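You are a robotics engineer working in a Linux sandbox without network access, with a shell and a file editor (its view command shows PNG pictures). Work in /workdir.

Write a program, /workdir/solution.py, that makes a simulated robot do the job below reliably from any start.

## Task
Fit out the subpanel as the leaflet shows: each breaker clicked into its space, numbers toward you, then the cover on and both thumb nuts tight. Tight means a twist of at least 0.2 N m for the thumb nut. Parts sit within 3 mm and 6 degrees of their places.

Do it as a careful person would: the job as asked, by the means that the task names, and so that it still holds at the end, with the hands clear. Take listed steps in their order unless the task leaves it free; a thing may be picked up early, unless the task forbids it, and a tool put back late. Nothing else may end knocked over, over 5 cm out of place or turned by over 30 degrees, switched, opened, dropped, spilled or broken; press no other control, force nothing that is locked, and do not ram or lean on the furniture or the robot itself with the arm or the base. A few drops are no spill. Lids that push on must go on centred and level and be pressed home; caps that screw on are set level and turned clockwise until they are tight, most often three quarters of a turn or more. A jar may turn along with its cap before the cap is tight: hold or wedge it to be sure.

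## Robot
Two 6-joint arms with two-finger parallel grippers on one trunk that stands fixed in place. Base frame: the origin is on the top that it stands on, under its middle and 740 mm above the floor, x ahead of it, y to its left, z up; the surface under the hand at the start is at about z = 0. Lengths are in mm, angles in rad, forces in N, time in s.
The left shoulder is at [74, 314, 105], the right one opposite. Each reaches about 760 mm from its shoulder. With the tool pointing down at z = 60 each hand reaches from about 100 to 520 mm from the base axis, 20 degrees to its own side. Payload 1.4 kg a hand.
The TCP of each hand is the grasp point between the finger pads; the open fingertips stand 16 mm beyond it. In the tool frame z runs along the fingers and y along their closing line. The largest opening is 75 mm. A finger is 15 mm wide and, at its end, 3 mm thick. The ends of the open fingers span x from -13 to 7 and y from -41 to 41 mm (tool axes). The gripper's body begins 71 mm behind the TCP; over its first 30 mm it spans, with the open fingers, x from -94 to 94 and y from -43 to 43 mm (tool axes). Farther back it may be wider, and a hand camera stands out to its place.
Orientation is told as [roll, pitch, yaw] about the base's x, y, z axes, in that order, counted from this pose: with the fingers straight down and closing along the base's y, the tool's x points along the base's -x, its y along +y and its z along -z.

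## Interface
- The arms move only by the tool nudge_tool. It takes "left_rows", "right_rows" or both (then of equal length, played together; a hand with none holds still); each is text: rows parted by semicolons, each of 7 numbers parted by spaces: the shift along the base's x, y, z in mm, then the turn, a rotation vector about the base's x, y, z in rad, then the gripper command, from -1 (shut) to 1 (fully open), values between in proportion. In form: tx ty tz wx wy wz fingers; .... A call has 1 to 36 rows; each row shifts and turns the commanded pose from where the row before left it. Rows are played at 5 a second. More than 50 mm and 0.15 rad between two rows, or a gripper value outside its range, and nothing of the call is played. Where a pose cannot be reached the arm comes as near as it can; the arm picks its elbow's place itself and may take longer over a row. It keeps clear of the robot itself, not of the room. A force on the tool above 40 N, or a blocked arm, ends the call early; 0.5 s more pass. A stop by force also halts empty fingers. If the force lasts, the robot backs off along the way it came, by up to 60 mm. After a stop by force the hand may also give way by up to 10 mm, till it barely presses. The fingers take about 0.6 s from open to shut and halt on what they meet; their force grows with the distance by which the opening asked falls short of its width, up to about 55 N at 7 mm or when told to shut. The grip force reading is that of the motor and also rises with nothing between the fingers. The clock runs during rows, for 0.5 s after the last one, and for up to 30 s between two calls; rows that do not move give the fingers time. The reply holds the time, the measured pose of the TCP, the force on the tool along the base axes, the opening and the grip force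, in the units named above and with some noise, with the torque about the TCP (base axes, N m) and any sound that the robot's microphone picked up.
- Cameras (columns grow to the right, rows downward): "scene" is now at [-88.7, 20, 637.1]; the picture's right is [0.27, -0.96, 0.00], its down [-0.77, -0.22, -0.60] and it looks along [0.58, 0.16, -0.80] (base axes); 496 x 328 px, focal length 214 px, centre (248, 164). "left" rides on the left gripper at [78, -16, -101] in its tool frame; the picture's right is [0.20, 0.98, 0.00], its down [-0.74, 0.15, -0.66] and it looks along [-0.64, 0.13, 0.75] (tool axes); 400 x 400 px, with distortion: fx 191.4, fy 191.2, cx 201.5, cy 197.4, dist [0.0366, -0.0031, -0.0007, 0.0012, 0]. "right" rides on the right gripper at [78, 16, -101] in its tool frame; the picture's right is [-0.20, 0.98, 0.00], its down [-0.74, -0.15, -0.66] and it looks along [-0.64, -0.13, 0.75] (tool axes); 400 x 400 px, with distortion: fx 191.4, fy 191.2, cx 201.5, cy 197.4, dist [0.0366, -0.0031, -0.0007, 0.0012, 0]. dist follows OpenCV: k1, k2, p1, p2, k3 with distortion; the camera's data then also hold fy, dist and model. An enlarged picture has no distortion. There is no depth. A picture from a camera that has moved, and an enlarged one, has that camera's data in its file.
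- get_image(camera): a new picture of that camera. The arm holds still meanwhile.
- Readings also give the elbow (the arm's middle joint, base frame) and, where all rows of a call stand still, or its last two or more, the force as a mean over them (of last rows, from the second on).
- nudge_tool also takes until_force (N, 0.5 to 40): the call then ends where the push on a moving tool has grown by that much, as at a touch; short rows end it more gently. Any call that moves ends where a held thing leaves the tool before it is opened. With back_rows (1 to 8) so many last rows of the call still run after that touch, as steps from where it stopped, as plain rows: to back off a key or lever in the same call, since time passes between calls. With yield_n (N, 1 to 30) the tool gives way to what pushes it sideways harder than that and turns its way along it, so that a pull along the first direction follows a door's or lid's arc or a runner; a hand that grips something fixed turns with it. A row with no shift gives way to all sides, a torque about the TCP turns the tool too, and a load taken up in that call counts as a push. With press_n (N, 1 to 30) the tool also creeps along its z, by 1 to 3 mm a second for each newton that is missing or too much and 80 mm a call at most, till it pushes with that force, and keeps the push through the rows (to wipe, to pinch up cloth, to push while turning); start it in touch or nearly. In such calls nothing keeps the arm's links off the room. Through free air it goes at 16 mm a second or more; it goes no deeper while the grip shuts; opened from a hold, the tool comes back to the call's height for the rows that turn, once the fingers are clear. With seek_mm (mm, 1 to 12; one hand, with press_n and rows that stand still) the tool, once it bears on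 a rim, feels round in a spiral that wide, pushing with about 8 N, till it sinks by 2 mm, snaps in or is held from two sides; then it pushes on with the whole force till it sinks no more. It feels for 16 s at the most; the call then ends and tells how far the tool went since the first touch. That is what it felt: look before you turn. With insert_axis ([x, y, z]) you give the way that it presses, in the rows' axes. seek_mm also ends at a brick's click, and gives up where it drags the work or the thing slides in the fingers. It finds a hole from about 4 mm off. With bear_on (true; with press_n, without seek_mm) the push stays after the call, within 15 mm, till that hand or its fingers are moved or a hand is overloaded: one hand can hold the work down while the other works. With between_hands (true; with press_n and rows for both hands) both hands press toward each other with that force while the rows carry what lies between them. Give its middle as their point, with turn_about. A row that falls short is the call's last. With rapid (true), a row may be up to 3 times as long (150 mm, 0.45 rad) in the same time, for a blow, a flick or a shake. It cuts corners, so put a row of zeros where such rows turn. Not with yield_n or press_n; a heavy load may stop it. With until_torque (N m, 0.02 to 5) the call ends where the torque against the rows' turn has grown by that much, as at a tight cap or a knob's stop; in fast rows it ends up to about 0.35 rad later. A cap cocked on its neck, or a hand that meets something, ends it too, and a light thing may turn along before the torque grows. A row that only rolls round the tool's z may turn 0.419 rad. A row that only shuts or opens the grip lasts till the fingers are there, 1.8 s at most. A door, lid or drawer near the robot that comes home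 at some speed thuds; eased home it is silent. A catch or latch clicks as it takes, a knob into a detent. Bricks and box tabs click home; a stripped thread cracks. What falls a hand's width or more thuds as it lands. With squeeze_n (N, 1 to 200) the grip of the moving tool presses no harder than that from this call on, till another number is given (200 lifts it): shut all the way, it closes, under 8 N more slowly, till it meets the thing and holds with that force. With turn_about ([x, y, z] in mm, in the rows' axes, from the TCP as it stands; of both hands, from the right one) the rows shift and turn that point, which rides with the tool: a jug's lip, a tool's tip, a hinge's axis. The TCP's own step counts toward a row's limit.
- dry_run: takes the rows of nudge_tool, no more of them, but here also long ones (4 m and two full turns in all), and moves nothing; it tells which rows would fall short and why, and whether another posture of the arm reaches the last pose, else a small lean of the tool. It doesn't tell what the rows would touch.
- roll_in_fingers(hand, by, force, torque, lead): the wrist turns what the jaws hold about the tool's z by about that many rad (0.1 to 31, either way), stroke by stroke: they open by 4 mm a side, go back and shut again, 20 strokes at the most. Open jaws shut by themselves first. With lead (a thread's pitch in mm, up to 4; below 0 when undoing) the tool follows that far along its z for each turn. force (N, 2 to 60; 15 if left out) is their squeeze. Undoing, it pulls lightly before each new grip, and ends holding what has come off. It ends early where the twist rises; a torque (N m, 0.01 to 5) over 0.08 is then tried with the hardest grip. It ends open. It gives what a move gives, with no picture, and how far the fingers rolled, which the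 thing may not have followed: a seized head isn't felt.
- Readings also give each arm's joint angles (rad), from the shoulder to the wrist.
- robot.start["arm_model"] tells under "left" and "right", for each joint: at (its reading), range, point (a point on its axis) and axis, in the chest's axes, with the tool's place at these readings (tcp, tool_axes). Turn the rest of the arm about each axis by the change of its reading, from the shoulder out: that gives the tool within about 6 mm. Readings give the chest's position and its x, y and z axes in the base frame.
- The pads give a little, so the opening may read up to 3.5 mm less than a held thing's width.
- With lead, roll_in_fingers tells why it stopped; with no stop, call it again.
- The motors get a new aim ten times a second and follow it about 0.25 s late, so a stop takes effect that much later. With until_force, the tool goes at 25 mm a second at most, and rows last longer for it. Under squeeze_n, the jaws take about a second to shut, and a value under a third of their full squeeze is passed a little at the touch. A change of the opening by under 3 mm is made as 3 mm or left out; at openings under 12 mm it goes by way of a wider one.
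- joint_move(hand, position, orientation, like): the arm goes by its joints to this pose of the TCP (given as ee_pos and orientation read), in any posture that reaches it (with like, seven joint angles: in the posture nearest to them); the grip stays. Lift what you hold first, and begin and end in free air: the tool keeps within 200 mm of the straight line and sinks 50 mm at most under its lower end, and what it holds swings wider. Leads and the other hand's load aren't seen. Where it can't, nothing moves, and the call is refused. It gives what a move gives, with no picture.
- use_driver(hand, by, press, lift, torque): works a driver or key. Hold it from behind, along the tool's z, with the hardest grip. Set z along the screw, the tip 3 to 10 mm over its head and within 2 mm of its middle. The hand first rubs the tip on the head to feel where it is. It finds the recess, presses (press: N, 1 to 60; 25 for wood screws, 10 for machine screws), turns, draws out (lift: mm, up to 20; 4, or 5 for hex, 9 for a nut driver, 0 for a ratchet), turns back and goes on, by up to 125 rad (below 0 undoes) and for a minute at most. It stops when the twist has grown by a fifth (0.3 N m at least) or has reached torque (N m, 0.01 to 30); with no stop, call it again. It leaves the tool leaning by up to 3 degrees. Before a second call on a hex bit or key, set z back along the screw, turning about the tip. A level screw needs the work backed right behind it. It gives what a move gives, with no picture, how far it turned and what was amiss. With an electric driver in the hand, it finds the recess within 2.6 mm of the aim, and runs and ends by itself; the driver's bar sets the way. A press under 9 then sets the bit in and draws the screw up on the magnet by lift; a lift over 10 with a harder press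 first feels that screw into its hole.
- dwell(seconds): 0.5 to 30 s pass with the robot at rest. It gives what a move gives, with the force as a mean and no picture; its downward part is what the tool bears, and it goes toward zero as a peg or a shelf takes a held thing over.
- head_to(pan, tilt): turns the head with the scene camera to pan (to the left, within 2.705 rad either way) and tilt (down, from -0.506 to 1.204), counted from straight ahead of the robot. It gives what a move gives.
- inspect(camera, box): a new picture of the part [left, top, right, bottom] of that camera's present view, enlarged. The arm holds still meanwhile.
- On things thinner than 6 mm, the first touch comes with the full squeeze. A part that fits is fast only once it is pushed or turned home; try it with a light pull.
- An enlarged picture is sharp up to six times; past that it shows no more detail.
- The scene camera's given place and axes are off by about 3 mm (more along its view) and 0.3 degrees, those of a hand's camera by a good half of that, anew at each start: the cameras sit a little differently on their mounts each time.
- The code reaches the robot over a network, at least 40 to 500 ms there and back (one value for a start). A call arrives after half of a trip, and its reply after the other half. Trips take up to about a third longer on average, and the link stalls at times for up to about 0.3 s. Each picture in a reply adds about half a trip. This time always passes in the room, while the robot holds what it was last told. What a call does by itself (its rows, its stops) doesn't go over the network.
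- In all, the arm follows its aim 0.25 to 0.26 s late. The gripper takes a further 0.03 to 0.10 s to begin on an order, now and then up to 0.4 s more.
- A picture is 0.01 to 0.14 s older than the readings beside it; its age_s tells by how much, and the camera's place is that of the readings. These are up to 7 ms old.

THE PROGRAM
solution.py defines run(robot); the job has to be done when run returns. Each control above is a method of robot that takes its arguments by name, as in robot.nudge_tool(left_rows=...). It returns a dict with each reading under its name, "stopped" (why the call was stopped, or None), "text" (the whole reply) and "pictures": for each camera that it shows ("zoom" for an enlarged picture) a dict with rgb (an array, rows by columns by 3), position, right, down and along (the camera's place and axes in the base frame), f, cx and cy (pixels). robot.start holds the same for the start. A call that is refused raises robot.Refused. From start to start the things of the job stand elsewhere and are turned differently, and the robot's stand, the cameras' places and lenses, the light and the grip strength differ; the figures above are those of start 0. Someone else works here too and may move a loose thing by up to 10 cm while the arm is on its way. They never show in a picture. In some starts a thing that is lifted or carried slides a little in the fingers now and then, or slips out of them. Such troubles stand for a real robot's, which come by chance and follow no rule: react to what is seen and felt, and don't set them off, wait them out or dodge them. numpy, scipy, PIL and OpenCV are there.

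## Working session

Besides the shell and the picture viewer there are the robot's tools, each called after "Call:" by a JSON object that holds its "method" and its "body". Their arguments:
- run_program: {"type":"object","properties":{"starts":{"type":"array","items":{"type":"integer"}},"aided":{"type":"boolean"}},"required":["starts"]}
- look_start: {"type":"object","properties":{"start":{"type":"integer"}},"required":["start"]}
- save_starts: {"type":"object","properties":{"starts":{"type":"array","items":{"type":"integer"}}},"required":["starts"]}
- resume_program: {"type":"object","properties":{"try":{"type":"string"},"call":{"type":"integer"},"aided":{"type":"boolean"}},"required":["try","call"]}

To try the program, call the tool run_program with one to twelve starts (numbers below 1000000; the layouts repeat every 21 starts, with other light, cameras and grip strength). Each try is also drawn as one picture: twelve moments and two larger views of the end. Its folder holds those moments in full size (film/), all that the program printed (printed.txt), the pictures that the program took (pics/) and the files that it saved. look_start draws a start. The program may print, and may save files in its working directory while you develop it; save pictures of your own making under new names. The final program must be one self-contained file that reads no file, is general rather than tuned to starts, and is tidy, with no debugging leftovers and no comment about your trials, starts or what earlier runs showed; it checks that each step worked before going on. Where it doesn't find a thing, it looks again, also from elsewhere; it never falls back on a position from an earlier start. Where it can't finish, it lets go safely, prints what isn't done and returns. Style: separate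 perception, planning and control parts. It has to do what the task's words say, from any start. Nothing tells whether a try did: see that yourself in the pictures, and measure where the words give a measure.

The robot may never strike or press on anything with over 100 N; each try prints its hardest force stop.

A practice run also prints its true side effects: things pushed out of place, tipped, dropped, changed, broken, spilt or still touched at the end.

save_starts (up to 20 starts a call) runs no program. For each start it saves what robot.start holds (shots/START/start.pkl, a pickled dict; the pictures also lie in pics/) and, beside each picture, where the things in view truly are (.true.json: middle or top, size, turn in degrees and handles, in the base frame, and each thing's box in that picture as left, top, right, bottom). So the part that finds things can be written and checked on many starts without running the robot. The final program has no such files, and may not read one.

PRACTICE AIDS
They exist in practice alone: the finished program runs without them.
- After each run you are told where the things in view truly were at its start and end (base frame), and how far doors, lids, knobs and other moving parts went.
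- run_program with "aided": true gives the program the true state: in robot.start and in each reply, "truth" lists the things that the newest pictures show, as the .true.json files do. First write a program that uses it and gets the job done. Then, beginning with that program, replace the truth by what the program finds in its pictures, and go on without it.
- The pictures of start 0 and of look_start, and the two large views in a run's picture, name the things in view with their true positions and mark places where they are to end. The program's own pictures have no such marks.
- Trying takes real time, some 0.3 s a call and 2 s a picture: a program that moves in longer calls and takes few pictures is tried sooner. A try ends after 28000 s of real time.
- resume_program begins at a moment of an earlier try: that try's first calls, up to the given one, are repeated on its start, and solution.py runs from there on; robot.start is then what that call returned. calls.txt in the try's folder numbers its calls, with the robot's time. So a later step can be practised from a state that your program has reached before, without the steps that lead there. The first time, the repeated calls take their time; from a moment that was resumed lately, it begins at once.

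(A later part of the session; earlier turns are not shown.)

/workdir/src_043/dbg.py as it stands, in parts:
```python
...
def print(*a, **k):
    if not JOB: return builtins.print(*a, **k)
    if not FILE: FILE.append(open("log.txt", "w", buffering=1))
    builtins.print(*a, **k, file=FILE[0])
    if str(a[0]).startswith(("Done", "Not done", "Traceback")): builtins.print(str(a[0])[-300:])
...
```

Call:
{"method": "run_program", "body": {"starts": [97,98,99,101,102,104,105,107,108,110,112,113]}}

```text
start 97: the program ran to its end; ended at 1394 s after 661 calls; force stops 0; side effects: none; picture: runs/043_start97/film.png
truly, at the start (base frame, mm): kitchen subpanel middle [394.0, 137.0, 45.0], turned -142.0 degrees; panel cover middle [752.0, 340.0, 11.0], turned -136.0 degrees; green double breaker middle [116.0, -20.0, 36.0], turned -151.0 degrees; red breaker middle [553.0, 282.0, 36.0], turned -129.0 degrees; blue breaker middle [86.0, -146.0, 36.0], turned -116.0 degrees; white breaker middle [452.0, 410.0, 36.0], turned -101.0 degrees; red breaker middle [136.0, 81.0, 36.0], turned -116.0 degrees; yellow breaker middle [565.0, 449.0, 36.0], turned -127.0 degrees; blue breaker middle [621.0, 496.0, 36.0], turned -141.0 degrees; thumb nut middle [222.0, -42.0, 8.0], turned -147.0 degrees; thumb nut middle [209.0, 12.0, 8.0], turned -157.0 degrees; subpanel leaflet middle [672.0, -70.0, 133.0], turned -135.0 degrees
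truly, at the end (base frame, mm): kitchen subpanel middle [394.0, 137.0, 45.0], turned -142.0 degrees; panel cover middle [392.0, 138.0, 84.0], turned -142.0 degrees; green double breaker middle [453.0, 184.0, 62.0], turned -142.0 degrees; red breaker middle [364.0, 114.0, 62.0], turned -142.0 degrees; blue breaker middle [404.0, 145.0, 62.0], turned -142.0 degrees; white breaker middle [384.0, 129.0, 62.0], turned -141.0 degrees; red breaker middle [423.0, 161.0, 62.0], turned -142.0 degrees; yellow breaker middle [344.0, 98.0, 62.0], turned -142.0 degrees; blue breaker middle [324.0, 82.0, 62.0], turned -142.0 degrees; thumb nut middle [370.0, 30.0, 85.0], turned 22.0 degrees; thumb nut middle [435.0, 259.0, 85.0], turned 13.0 degrees; subpanel leaflet middle [672.0, -70.0, 133.0], turned -135.0 degrees
Trouble with the yellow breaker in space 7: it slipped out of the fingers.
Done.

start 98: the program ran to its end; ended at 1656 s after 759 calls; force stops 0; side effects: none; picture: runs/043_start98/film.png
truly, at the start (base frame, mm): kitchen subpanel middle [345.0, -168.0, 45.0], turned -97.0 degrees; panel cover middle [482.0, 184.0, 11.0], turned -80.0 degrees; green double breaker middle [253.0, -450.0, 36.0], turned -115.0 degrees; red breaker middle [163.0, -3.0, 36.0], turned -95.0 degrees; blue breaker middle [249.0, -590.0, 36.0], turned -115.0 degrees; white breaker middle [247.0, 148.0, 36.0], turned -55.0 degrees; red breaker middle [255.0, -376.0, 36.0], turned -102.0 degrees; yellow breaker middle [170.0, 287.0, 36.0], turned -56.0 degrees; blue breaker middle [232.0, 225.0, 36.0], turned -88.0 degrees; thumb nut middle [503.0, -296.0, 8.0], turned -112.0 degrees; thumb nut middle [358.0, -408.0, 8.0], turned -79.0 degrees; subpanel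 leaflet middle [658.0, -355.0, 133.0], turned -98.0 degrees
truly, at the end (base frame, mm): kitchen subpanel middle [345.0, -168.0, 45.0], turned -97.0 degrees; panel cover middle [346.0, -170.0, 84.0], turned -97.0 degrees; green double breaker middle [355.0, -93.0, 62.0], turned -97.0 degrees; red breaker middle [341.0, -206.0, 62.0], turned -97.0 degrees; blue breaker middle [347.0, -156.0, 62.0], turned -97.0 degrees; white breaker middle [344.0, -181.0, 62.0], turned -98.0 degrees; red breaker middle [350.0, -131.0, 62.0], turned -97.0 degrees; yellow breaker middle [337.0, -231.0, 62.0], turned -97.0 degrees; blue breaker middle [334.0, -257.0, 62.0], turned -97.0 degrees; thumb nut middle [404.0, -261.0, 85.0], turned -4.0 degrees; thumb nut middle [289.0, -53.0, 85.0], turned 133.0 degrees; subpanel leaflet middle [658.0, -355.0, 133.0], turned -98.0 degrees
Trouble with the blue breaker in space 8: it has slid in the fingers.
Trouble with the second thumb nut: it slipped out of the fingers.
Done.

start 99: the program ran to its end; ended at 1510 s after 824 calls; force stops 0; side effects: none; picture: runs/043_start99/film.png
truly, at the start (base frame, mm): kitchen subpanel middle [359.0, 339.0, 45.0], turned -142.0 degrees; panel cover middle [725.0, 440.0, 11.0], turned -134.0 degrees; green double breaker middle [114.0, 136.0, 36.0], turned -149.0 degrees; red breaker middle [515.0, 492.0, 36.0], turned -139.0 degrees; blue breaker middle [147.0, 11.0, 36.0], turned -151.0 degrees; white breaker middle [423.0, 559.0, 36.0], turned -129.0 degrees; red breaker middle [233.0, 176.0, 36.0], turned -120.0 degrees; yellow breaker middle [569.0, 679.0, 36.0], turned -141.0 degrees; blue breaker middle [622.0, 562.0, 36.0], turned -162.0 degrees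; thumb nut middle [331.0, 49.0, 8.0], turned -141.0 degrees; thumb nut middle [213.0, 76.0, 8.0], turned -165.0 degrees; subpanel leaflet middle [615.0, 37.0, 133.0], turned -136.0 degrees
truly, at the end (base frame, mm): kitchen subpanel middle [359.0, 339.0, 45.0], turned -142.0 degrees; panel cover middle [359.0, 340.0, 84.0], turned -142.0 degrees; green double breaker middle [419.0, 386.0, 62.0], turned -143.0 degrees; red breaker middle [329.0, 316.0, 62.0], turned -141.0 degrees; blue breaker middle [369.0, 347.0, 62.0], turned -142.0 degrees; white breaker middle [349.0, 331.0, 62.0], turned -141.0 degrees; red breaker middle [389.0, 363.0, 62.0], turned -142.0 degrees; yellow breaker middle [309.0, 300.0, 62.0], turned -142.0 degrees; blue breaker middle [289.0, 284.0, 62.0], turned -142.0 degrees; thumb nut middle [335.0, 232.0, 85.0], turned 43.0 degrees; thumb nut middle [400.0, 461.0, 85.0], turned 81.0 degrees; subpanel leaflet middle [615.0, 37.0, 133.0], turned -136.0 degrees
Trouble with the blue breaker in space 4: it slipped out of the fingers.
Trouble with the blue breaker in space 4: it slipped out of the fingers.
Trouble with the yellow breaker in space 7: it has slid in the fingers.
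Trouble with freeing the hand: it slipped out of the fingers.
Done.

start 101: the program ran to its end; ended at 1541 s after 747 calls; force stops 0; side effects: none; picture: runs/043_start101/film.png
truly, at the start (base frame, mm): kitchen subpanel middle [379.0, -281.0, 45.0], turned -45.0 degrees; panel cover middle [311.0, 127.0, 11.0], turned -38.0 degrees; green double breaker middle [503.0, -521.0, 36.0], turned -36.0 degrees; red breaker middle [155.0, -176.0, 36.0], turned -50.0 degrees; blue breaker middle [729.0, -447.0, 36.0], turned -63.0 degrees; white breaker middle [165.0, -49.0, 36.0], turned -45.0 degrees; red breaker middle [495.0, -425.0, 36.0], turned -44.0 degrees; yellow breaker middle [67.0, -120.0, 36.0], turned -23.0 degrees; blue breaker middle [126.0, 34.0, 36.0], turned -15.0 degrees; thumb nut middle [586.0, -283.0, 8.0], turned -11.0 degrees; thumb nut middle [540.0, -445.0, 8.0], turned -15.0 degrees; subpanel leaflet middle [671.0, -58.0, 133.0], turned -39.0 degrees
truly, at the end (base frame, mm): kitchen subpanel middle [379.0, -281.0, 45.0], turned -45.0 degrees; panel cover middle [377.0, -281.0, 85.0], turned -45.0 degrees; green double breaker middle [325.0, -227.0, 62.0], turned -45.0 degrees; red breaker middle [352.0, -254.0, 62.0], turned -44.0 degrees; blue breaker middle [442.0, -344.0, 62.0], turned -45.0 degrees; white breaker middle [388.0, -290.0, 62.0], turned -45.0 degrees; red breaker middle [406.0, -308.0, 62.0], turned -45.0 degrees; yellow breaker middle [424.0, -326.0, 62.0], turned -45.0 degrees; blue breaker middle [370.0, -272.0, 62.0], turned -44.0 degrees; thumb nut middle [489.0, -291.0, 85.0], turned 62.0 degrees; thumb nut middle [253.0, -254.0, 85.0], turned 29.0 degrees; subpanel leaflet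 middle [671.0, -58.0, 133.0], turned -39.0 degrees
Trouble with the blue breaker in space 8: it has slid in the fingers.
Trouble with the first thumb nut: it slipped out of the fingers.
Trouble with the first thumb nut: it slipped out of the fingers.
Done.

start 102: the program ran to its end; ended at 1456 s after 754 calls; force stops 0; side effects: none; picture: runs/043_start102/film.png
truly, at the start (base frame, mm): kitchen subpanel middle [392.0, 181.0, 45.0], turned -131.0 degrees; panel cover middle [753.0, 175.0, 11.0], turned -145.0 degrees; green double breaker middle [111.0, 18.0, 36.0], turned -126.0 degrees; red breaker middle [489.0, 428.0, 36.0], turned -175.0 degrees; blue breaker middle [163.0, -200.0, 36.0], turned -118.0 degrees; white breaker middle [587.0, 396.0, 36.0], turned -142.0 degrees; red breaker middle [173.0, 85.0, 36.0], turned -163.0 degrees; yellow breaker middle [628.0, 557.0, 36.0], turned -111.0 degrees; blue breaker middle [562.0, 511.0, 36.0], turned -127.0 degrees; thumb nut middle [410.0, -60.0, 8.0], turned -174.0 degrees; thumb nut middle [236.0, -27.0, 8.0], turned -134.0 degrees; subpanel leaflet middle [512.0, -190.0, 133.0], turned -126.0 degrees
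truly, at the end (base frame, mm): kitchen subpanel middle [392.0, 181.0, 45.0], turned -131.0 degrees; panel cover middle [391.0, 180.0, 85.0], turned -132.0 degrees; green double breaker middle [442.0, 238.0, 62.0], turned -132.0 degrees; red breaker middle [367.0, 152.0, 62.0], turned -131.0 degrees; blue breaker middle [400.0, 191.0, 62.0], turned -132.0 degrees; white breaker middle [384.0, 171.0, 62.0], turned -132.0 degrees; red breaker middle [417.0, 210.0, 62.0], turned -131.0 degrees; yellow breaker middle [350.0, 133.0, 62.0], turned -131.0 degrees; blue breaker middle [333.0, 114.0, 62.0], turned -131.0 degrees; thumb nut middle [388.0, 71.0, 85.0], turned -97.0 degrees; thumb nut middle [411.0, 308.0, 85.0], turned 106.0 degrees; subpanel leaflet middle [512.0, -190.0, 133.0], turned -126.0 degrees
Done.

start 104: the program ran to its end; ended at 1469 s after 780 calls; force stops 0; side effects: none; picture: runs/043_start104/film.png
truly, at the start (base frame, mm): kitchen subpanel middle [426.0, 127.0, 45.0], turned -146.0 degrees; panel cover middle [784.0, 257.0, 11.0], turned -150.0 degrees; green double breaker middle [84.0, 84.0, 36.0], turned -138.0 degrees; red breaker middle [560.0, 310.0, 36.0], turned -112.0 degrees; blue breaker middle [90.0, -153.0, 36.0], turned -168.0 degrees; white breaker middle [478.0, 450.0, 36.0], turned -148.0 degrees; red breaker middle [145.0, 135.0, 36.0], turned -173.0 degrees; yellow breaker middle [629.0, 585.0, 36.0], turned -165.0 degrees; blue breaker middle [684.0, 461.0, 36.0], turned -160.0 degrees; thumb nut middle [200.0, 9.0, 8.0], turned -162.0 degrees; thumb nut middle [253.0, -60.0, 8.0], turned -130.0 degrees; subpanel leaflet middle [508.0, -201.0, 133.0], turned -124.0 degrees
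truly, at the end (base frame, mm): kitchen subpanel middle [426.0, 127.0, 45.0], turned -146.0 degrees; panel cover middle [424.0, 128.0, 85.0], turned -146.0 degrees; green double breaker middle [489.0, 170.0, 62.0], turned -146.0 degrees; red breaker middle [395.0, 106.0, 62.0], turned -146.0 degrees; blue breaker middle [436.0, 134.0, 62.0], turned -146.0 degrees; white breaker middle [416.0, 120.0, 62.0], turned -146.0 degrees; red breaker middle [457.0, 149.0, 62.0], turned -146.0 degrees; yellow breaker middle [374.0, 92.0, 62.0], turned -146.0 degrees; blue breaker middle [353.0, 77.0, 62.0], turned -146.0 degrees; thumb nut middle [476.0, 246.0, 85.0], turned 46.0 degrees; thumb nut middle [395.0, 22.0, 85.0], turned 87.0 degrees; subpanel leaflet middle [508.0, -201.0, 133.0], turned -124.0 degrees
Trouble with the first thumb nut: it slipped out of the fingers.
Trouble with the second thumb nut: it slipped out of the fingers.
Trouble with the second thumb nut: it slipped out of the fingers.
Done.

start 105: the program ran to its end; ended at 1161 s after 647 calls; force stops 0; side effects: none; picture: runs/043_start105/film.png
truly, at the start (base frame, mm): kitchen subpanel middle [411.0, 128.0, 45.0], turned -140.0 degrees; panel cover middle [769.0, 305.0, 11.0], turned -136.0 degrees; green double breaker middle [140.0, -14.0, 36.0], turned -157.0 degrees; red breaker middle [570.0, 318.0, 36.0], turned -173.0 degrees; blue breaker middle [118.0, -198.0, 36.0], turned -153.0 degrees; white breaker middle [466.0, 418.0, 36.0], turned -154.0 degrees; red breaker middle [243.0, 4.0, 36.0], turned -139.0 degrees; yellow breaker middle [668.0, 547.0, 36.0], turned -106.0 degrees; blue breaker middle [568.0, 510.0, 36.0], turned -159.0 degrees;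 thumb nut middle [274.0, -66.0, 8.0], turned -143.0 degrees; thumb nut middle [167.0, -100.0, 8.0], turned -165.0 degrees; subpanel leaflet middle [551.0, -157.0, 133.0], turned -123.0 degrees
truly, at the end (base frame, mm): kitchen subpanel middle [412.0, 128.0, 45.0], turned -140.0 degrees; panel cover middle [410.0, 128.0, 85.0], turned -140.0 degrees; green double breaker middle [470.0, 177.0, 62.0], turned -140.0 degrees; red breaker middle [383.0, 103.0, 62.0], turned -140.0 degrees; blue breaker middle [421.0, 136.0, 62.0], turned -140.0 degrees; white breaker middle [402.0, 120.0, 62.0], turned -139.0 degrees; red breaker middle [441.0, 153.0, 62.0], turned -141.0 degrees; yellow breaker middle [363.0, 87.0, 62.0], turned -141.0 degrees; blue breaker middle [344.0, 71.0, 62.0], turned -140.0 degrees; thumb nut middle [392.0, 20.0, 85.0], turned 3.0 degrees; thumb nut middle [449.0, 251.0, 85.0], turned 108.0 degrees; subpanel leaflet middle [551.0, -157.0, 133.0], turned -123.0 degrees
Done.

start 107: the simulator could not run this start; take another

start 108: the program ran to its end; ended at 1286 s after 721 calls; force stops 0; side effects: none; picture: runs/043_start108/film.png
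truly, at the start (base frame, mm): kitchen subpanel middle [387.0, 176.0, 45.0], turned -134.0 degrees; panel cover middle [768.0, 300.0, 11.0], turned -147.0 degrees; green double breaker middle [139.0, -22.0, 36.0], turned -102.0 degrees; red breaker middle [460.0, 398.0, 36.0], turned -115.0 degrees; blue breaker middle [118.0, -188.0, 36.0], turned -166.0 degrees; white breaker middle [544.0, 341.0, 36.0], turned -114.0 degrees; red breaker middle [162.0, 100.0, 36.0], turned -138.0 degrees; yellow breaker middle [697.0, 540.0, 36.0], turned -130.0 degrees; blue breaker middle [556.0, 422.0, 36.0], turned -129.0 degrees; thumb nut middle [435.0, -98.0, 8.0], turned -147.0 degrees; thumb nut middle [334.0, -69.0, 8.0], turned -133.0 degrees; subpanel leaflet middle [587.0, -182.0, 133.0], turned -134.0 degrees
truly, at the end (base frame, mm): kitchen subpanel middle [387.0, 176.0, 45.0], turned -134.0 degrees; panel cover middle [385.0, 176.0, 84.0], turned -135.0 degrees; green double breaker middle [440.0, 231.0, 62.0], turned -135.0 degrees; red breaker middle [360.0, 149.0, 62.0], turned -135.0 degrees; blue breaker middle [396.0, 186.0, 62.0], turned -134.0 degrees; white breaker middle [378.0, 167.0, 62.0], turned -135.0 degrees; red breaker middle [413.0, 204.0, 62.0], turned -135.0 degrees; yellow breaker middle [342.0, 131.0, 62.0], turned -134.0 degrees; blue breaker middle [324.0, 113.0, 62.0], turned -135.0 degrees; thumb nut middle [377.0, 67.0, 85.0], turned 35.0 degrees; thumb nut middle [412.0, 303.0, 85.0], turned 66.0 degrees; subpanel leaflet middle [587.0, -182.0, 133.0], turned -134.0 degrees
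Trouble with the blue breaker in space 4: the arm was stopped.
Trouble with the blue breaker in space 4: the arm was stopped.
Trouble with the blue breaker in space 4: the arm was stopped.
Trouble with the blue breaker in space 4: the arm was stopped.
Trouble with the blue breaker in space 4: the arm was stopped.
Done.

start 110: the program ran to its end; ended at 1396 s after 694 calls; force stops 0; side effects: none; picture: runs/043_start110/film.png
truly, at the start (base frame, mm): kitchen subpanel middle [412.0, 151.0, 45.0], turned -146.0 degrees; panel cover middle [747.0, 291.0, 11.0], turned -133.0 degrees; green double breaker middle [149.0, 93.0, 36.0], turned -136.0 degrees; red breaker middle [472.0, 413.0, 36.0], turned -137.0 degrees; blue breaker middle [132.0, 8.0, 36.0], turned -119.0 degrees; white breaker middle [564.0, 364.0, 36.0], turned -111.0 degrees; red breaker middle [247.0, 23.0, 36.0], turned -144.0 degrees; yellow breaker middle [646.0, 538.0, 36.0], turned -93.0 degrees; blue breaker middle [548.0, 492.0, 36.0], turned -160.0 degrees; thumb nut middle [433.0, -93.0, 8.0], turned -125.0 degrees; thumb nut middle [217.0, -63.0, 8.0], turned -164.0 degrees; subpanel leaflet middle [572.0, -143.0, 133.0], turned -136.0 degrees
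truly, at the end (base frame, mm): kitchen subpanel middle [412.0, 151.0, 45.0], turned -146.0 degrees; panel cover middle [410.0, 151.0, 84.0], turned -146.0 degrees; green double breaker middle [475.0, 193.0, 62.0], turned -146.0 degrees; red breaker middle [380.0, 130.0, 62.0], turned -147.0 degrees; blue breaker middle [423.0, 158.0, 62.0], turned -146.0 degrees; white breaker middle [402.0, 144.0, 62.0], turned -146.0 degrees; red breaker middle [444.0, 172.0, 62.0], turned -146.0 degrees; yellow breaker middle [359.0, 115.0, 62.0], turned -146.0 degrees; blue breaker middle [338.0, 101.0, 62.0], turned -146.0 degrees; thumb nut middle [381.0, 45.0, 85.0], turned 73.0 degrees; thumb nut middle [463.0, 269.0, 85.0], turned 48.0 degrees; subpanel leaflet middle [572.0, -143.0, 133.0], turned -136.0 degrees
Done.

start 112: the program ran to its end; ended at 1450 s after 762 calls; force stops 0; side effects: none; picture: runs/043_start112/film.png
truly, at the start (base frame, mm): kitchen subpanel middle [397.0, 208.0, 45.0], turned -134.0 degrees; panel cover middle [754.0, 312.0, 11.0], turned -124.0 degrees; green double breaker middle [75.0, 77.0, 36.0], turned -154.0 degrees; red breaker middle [547.0, 410.0, 36.0], turned -166.0 degrees; blue breaker middle [131.0, -37.0, 36.0], turned -155.0 degrees; white breaker middle [503.0, 546.0, 36.0], turned -119.0 degrees; red breaker middle [194.0, 120.0, 36.0], turned -118.0 degrees; yellow breaker middle [649.0, 584.0, 36.0], turned -139.0 degrees; blue breaker middle [663.0, 495.0, 36.0], turned -127.0 degrees; thumb nut middle [282.0, 23.0, 8.0], turned -118.0 degrees; thumb nut middle [199.0, 7.0, 8.0], turned -120.0 degrees; subpanel leaflet middle [523.0, 4.0, 133.0], turned -135.0 degrees
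truly, at the end (base frame, mm): kitchen subpanel middle [397.0, 208.0, 45.0], turned -134.0 degrees; panel cover middle [396.0, 209.0, 84.0], turned -134.0 degrees; green double breaker middle [450.0, 263.0, 62.0], turned -134.0 degrees; red breaker middle [371.0, 181.0, 62.0], turned -134.0 degrees; blue breaker middle [406.0, 217.0, 62.0], turned -134.0 degrees; white breaker middle [388.0, 199.0, 62.0], turned -134.0 degrees; red breaker middle [424.0, 235.0, 62.0], turned -134.0 degrees; yellow breaker middle [353.0, 163.0, 62.0], turned -135.0 degrees; blue breaker middle [335.0, 144.0, 62.0], turned -135.0 degrees; thumb nut middle [388.0, 98.0, 85.0], turned 48.0 degrees; thumb nut middle [422.0, 334.0, 85.0], turned 84.0 degrees; subpanel leaflet middle [523.0, 4.0, 133.0], turned -135.0 degrees
Trouble with the green breaker in space 1: the green breaker doesn't click into its space.
Done.

start 113: the program ran to its end; ended at 1805 s after 835 calls; force stops 0; side effects: none; picture: runs/043_start113/film.png
truly, at the start (base frame, mm): kitchen subpanel middle [403.0, 216.0, 45.0], turned -128.0 degrees; panel cover middle [790.0, 345.0, 11.0], turned -148.0 degrees; green double breaker middle [162.0, -12.0, 36.0], turned -143.0 degrees; red breaker middle [517.0, 424.0, 36.0], turned -134.0 degrees; blue breaker middle [88.0, 71.0, 36.0], turned -160.0 degrees; white breaker middle [582.0, 473.0, 36.0], turned -142.0 degrees; red breaker middle [251.0, 14.0, 36.0], turned -129.0 degrees; yellow breaker middle [658.0, 580.0, 36.0], turned -158.0 degrees; blue breaker middle [658.0, 489.0, 36.0], turned -133.0 degrees; thumb nut middle [431.0, -1.0, 8.0], turned -160.0 degrees; thumb nut middle [224.0, -56.0, 8.0], turned -120.0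 degrees; subpanel leaflet middle [589.0, -131.0, 133.0], turned -140.0 degrees
truly, at the end (base frame, mm): kitchen subpanel middle [403.0, 216.0, 45.0], turned -128.0 degrees; panel cover middle [402.0, 217.0, 84.0], turned -128.0 degrees; green double breaker middle [450.0, 277.0, 62.0], turned -128.0 degrees; red breaker middle [380.0, 186.0, 62.0], turned -128.0 degrees; blue breaker middle [411.0, 226.0, 62.0], turned -128.0 degrees; white breaker middle [395.0, 206.0, 62.0], turned -128.0 degrees; red breaker middle [426.0, 247.0, 62.0], turned -127.0 degrees; yellow breaker middle [364.0, 166.0, 62.0], turned -127.0 degrees; blue breaker middle [348.0, 146.0, 62.0], turned -128.0 degrees; thumb nut middle [406.0, 106.0, 85.0], turned -70.0 degrees; thumb nut middle [414.0, 345.0, 85.0], turned 117.0 degrees; subpanel leaflet middle [589.0, -131.0, 133.0], turned -140.0 degrees
Trouble with the yellow breaker in space 7: the yellow breaker doesn't click into its space.
Done.
```

```bash
cd /workdir; cmp solution.py final_043.py && echo same
ls runs/043_start108; grep -v "^$" runs/043_start108/calls.txt | sed -n 1,3p | cut -c1-250; grep -n -i "stop\|reach\|clear" runs/043_start108/calls.txt | grep -v -i torque | cut -c1-260 | head -20
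```

```text
same
calls.txt
film
film.png
pics
printed.txt
solution.py
1 1.4 s head_to
2 1.4 s get_image
3 1.6 s inspect
```

View /workdir/runs/043_start108/film.png

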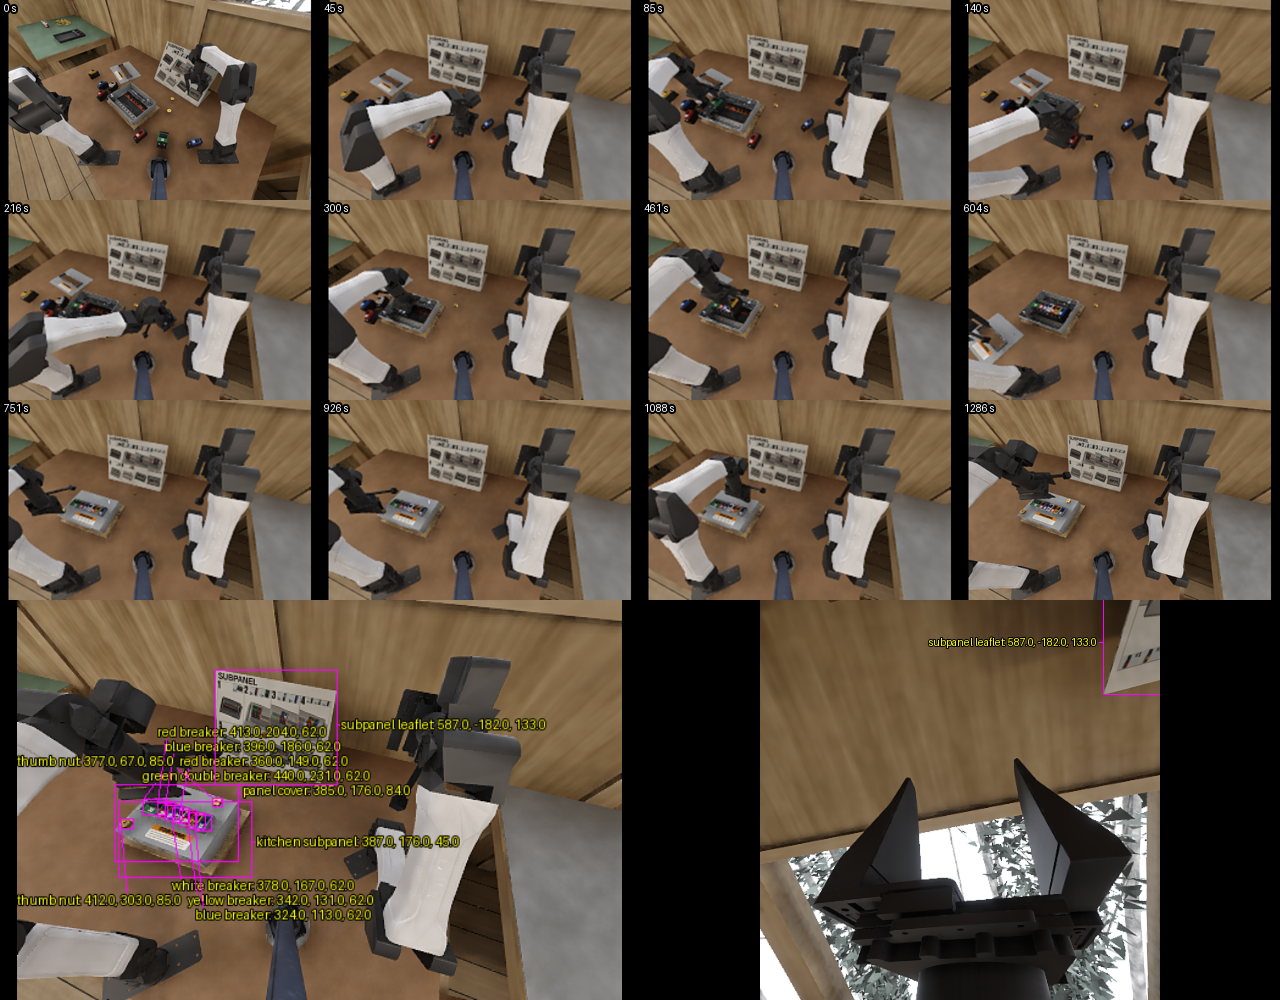

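```bash
cd /workdir; cat > m43.py <<'EOF'
import numpy as np
# start: panel, cover, breakers (x,y,yaw,colour), nuts
D={
97:((394,137,-142),(392,138,-142),[(453,184,-142,'g'),(364,114,-142,'r'),(404,145,-142,'b'),(384,129,-141,'w'),(423,161,-142,'r'),(344,98,-142,'y'),(324,82,-142,'b')],[(370,30),(435,259)]),
98:((345,-168,-97),(346,-170,-97),[(355,-93,-97,'g'),(341,-206,-97,'r'),(347,-156,-97,'b'),(344,-181,-98,'w'),(350,-131,-97,'r'),(337,-231,-97,'y'),(334,-257,-97,'b')],[(404,-261),(289,-53)]),
99:((359,339,-142),(359,340,-142),[(419,386,-143,'g'),(329,316,-141,'r'),(369,347,-142,'b'),(349,331,-141,'w'),(389,363,-142,'r'),(309,300,-142,'y'),(289,284,-142,'b')],[(335,232),(400,461)]),
101:((379,-281,-45),(377,-281,-45),[(325,-227,-45,'g'),(352,-254,-44,'r'),(442,-344,-45,'b'),(388,-290,-45,'w'),(406,-308,-45,'r'),(424,-326,-45,'y'),(370,-272,-44,'b')],[(489,-291),(253,-254)]),
102:((392,181,-131),(391,180,-132),[(442,238,-132,'g'),(367,152,-131,'r'),(400,191,-132,'b'),(384,171,-132,'w'),(417,210,-131,'r'),(350,133,-131,'y'),(333,114,-131,'b')],[(388,71),(411,308)]),
104:((426,127,-146),(424,128,-146),[(489,170,-146,'g'),(395,106,-146,'r'),(436,134,-146,'b'),(416,120,-146,'w'),(457,149,-146,'r'),(374,92,-146,'y'),(353,77,-146,'b')],[(476,246),(395,22)]),
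105:((412,128,-140),(410,128,-140),[(470,177,-140,'g'),(383,103,-140,'r'),(421,136,-140,'b'),(402,120,-139,'w'),(441,153,-141,'r'),(363,87,-141,'y'),(344,71,-140,'b')],[(392,20),(449,251)]),
108:((387,176,-134),(385,176,-135),[(440,231,-135,'g'),(360,149,-135,'r'),(396,186,-134,'b'),(378,167,-135,'w'),(413,204,-135,'r'),(342,131,-134,'y'),(324,113,-135,'b')],[(377,67),(412,303)]),
110:((412,151,-146),(410,151,-146),[(475,193,-146,'g'),(380,130,-147,'r'),(423,158,-146,'b'),(402,144,-146,'w'),(444,172,-146,'r'),(359,115,-146,'y'),(338,101,-146,'b')],[(381,45),(463,269)]),
112:((397,208,-134),(396,209,-134),[(450,263,-134,'g'),(371,181,-134,'r'),(406,217,-134,'b'),(388,199,-134,'w'),(424,235,-134,'r'),(353,163,-135,'y'),(335,144,-135,'b')],[(388,98),(422,334)]),
113:((403,216,-128),(402,217,-128),[(450,277,-128,'g'),(380,186,-128,'r'),(411,226,-128,'b'),(395,206,-128,'w'),(426,247,-127,'r'),(364,166,-127,'y'),(348,146,-128,'b')],[(406,106),(414,345)]),
}
for s,(p,c,bs,ns) in D.items():
    a=np.radians(p[2]); R=np.array([[np.cos(a),np.sin(a)],[-np.sin(a),np.cos(a)]]); f=lambda q:R@(np.array(q[:2])-p[:2])
    bs=sorted(bs,key=lambda b:f(b)[0]); want=(np.array([1.5,3,4,5,6,7,8])-4.5)*25.4
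    eb=max(np.hypot(f(b)[0]-w,f(b)[1]) for b,w in zip(bs,want))
    en=max(min(np.linalg.norm(f(n)-st) for st in [(-108,-70),(85,70)]) for n in ns)
    print(s,''.join(b[3] for b in bs),'breakers %.1f mm %d deg'%(eb,max(abs(b[2]-p[2]) for b in bs)),'cover',f(c).round(1),'%.1f'%np.linalg.norm(f(c)),'nuts %.1f'%en)
EOF
python3 m43.py; grep -l "arm was stopped" runs/0[34]*/log.txt | tail -8; for f in $(grep -l "arm was stopped" runs/0[34]*/log.txt | tail -4); do echo $f; grep -B2 "arm was stopped" $f | cut -c1-330 | head -9; done
```

```text
97 grbwryb breakers 1.2 mm 1 deg cover [ 1. -2.] 2.2 nuts 1.1
98 grbwryb breakers 1.0 mm 1 deg cover [1.9 1.2] 2.2 nuts 0.8
99 grbwryb breakers 0.5 mm 1 deg cover [-0.6 -0.8] 1.0 nuts 1.1
101 grbwryb breakers 0.2 mm 1 deg cover [-1.4 -1.4] 2.0 nuts 0.7
102 grbwryb breakers 0.7 mm 1 deg cover [ 1.4 -0.1] 1.4 nuts 1.1
104 grbwryb breakers 0.9 mm 0 deg cover [ 1.1 -1.9] 2.2 nuts 0.7
105 grbwryb breakers 0.7 mm 1 deg cover [ 1.5 -1.3] 2.0 nuts 0.7
108 grbwryb breakers 1.6 mm 1 deg cover [ 1.4 -1.4] 2.0 nuts 1.5
110 grbwryb breakers 0.6 mm 1 deg cover [ 1.7 -1.1] 2.0 nuts 0.7
112 grbwryb breakers 0.7 mm 1 deg cover [-0.  -1.4] 1.4 nuts 0.5
113 grbwryb breakers 1.1 mm 1 deg cover [-0.2 -1.4] 1.4 nuts 0.9
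runs/032_start60/log.txt
runs/033_start66/log.txt
runs/033_start75/log.txt
runs/038_start13/log.txt
runs/038_start2/log.txt
runs/040_start106/log.txt
runs/040_start85/log.txt
runs/040_start87/log.txt
runs/038_start2/log.txt
  off [-1.6 -0.8  0.5] [0.3 0.8 0.3]
   REPLY {'left hand out of reach, approached as far as the arm can': "row 2 (row 2: the arm would meet the robot's body; short by 17.0 mm and 0.017 rad)"}
Trouble in exp the arm was stopped
runs/040_start106/log.txt
move blue A0.8 [136. -82.   0.] 
   REPLY {'left hand out of reach, approached as far as the arm can': "row 1 (row 1: the arm would meet the robot's body; short by 3.0 mm and 0.017 rad)"}
Trouble with the blue breaker in space 4: the arm was stopped.
runs/040_start85/log.txt
move blue A0.8 [136. -82.   0.] 
   REPLY {'left hand out of reach, approached as far as the arm can': "row 2 (row 2: the arm would meet the robot's body; short by 3.0 mm and 0.017 rad)"}
Trouble with the blue breaker in space 4: the arm was stopped.
runs/040_start87/log.txt
move blue B0.9s0.2 [192. -54.   0.] 
   REPLY {'left hand out of reach, approached as far as the arm can': "row 4 (row 4: the arm would meet the robot's body; short by 6.0 mm and 0.0 rad)"}
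Trouble with the blue breaker in space 4: the arm was stopped.
--
move blue B0.7 [192. -54.   0.] 
   REPLY {'left hand out of reach, approached as far as the arm can': "row 2 (row 2: the arm would meet the robot's body; short by 3.0 mm and 0.0 rad)"}
Trouble with the blue breaker in space 4: the arm was stopped.
--
move blue B1.0s0.2 [192. -54.   0.] 
```

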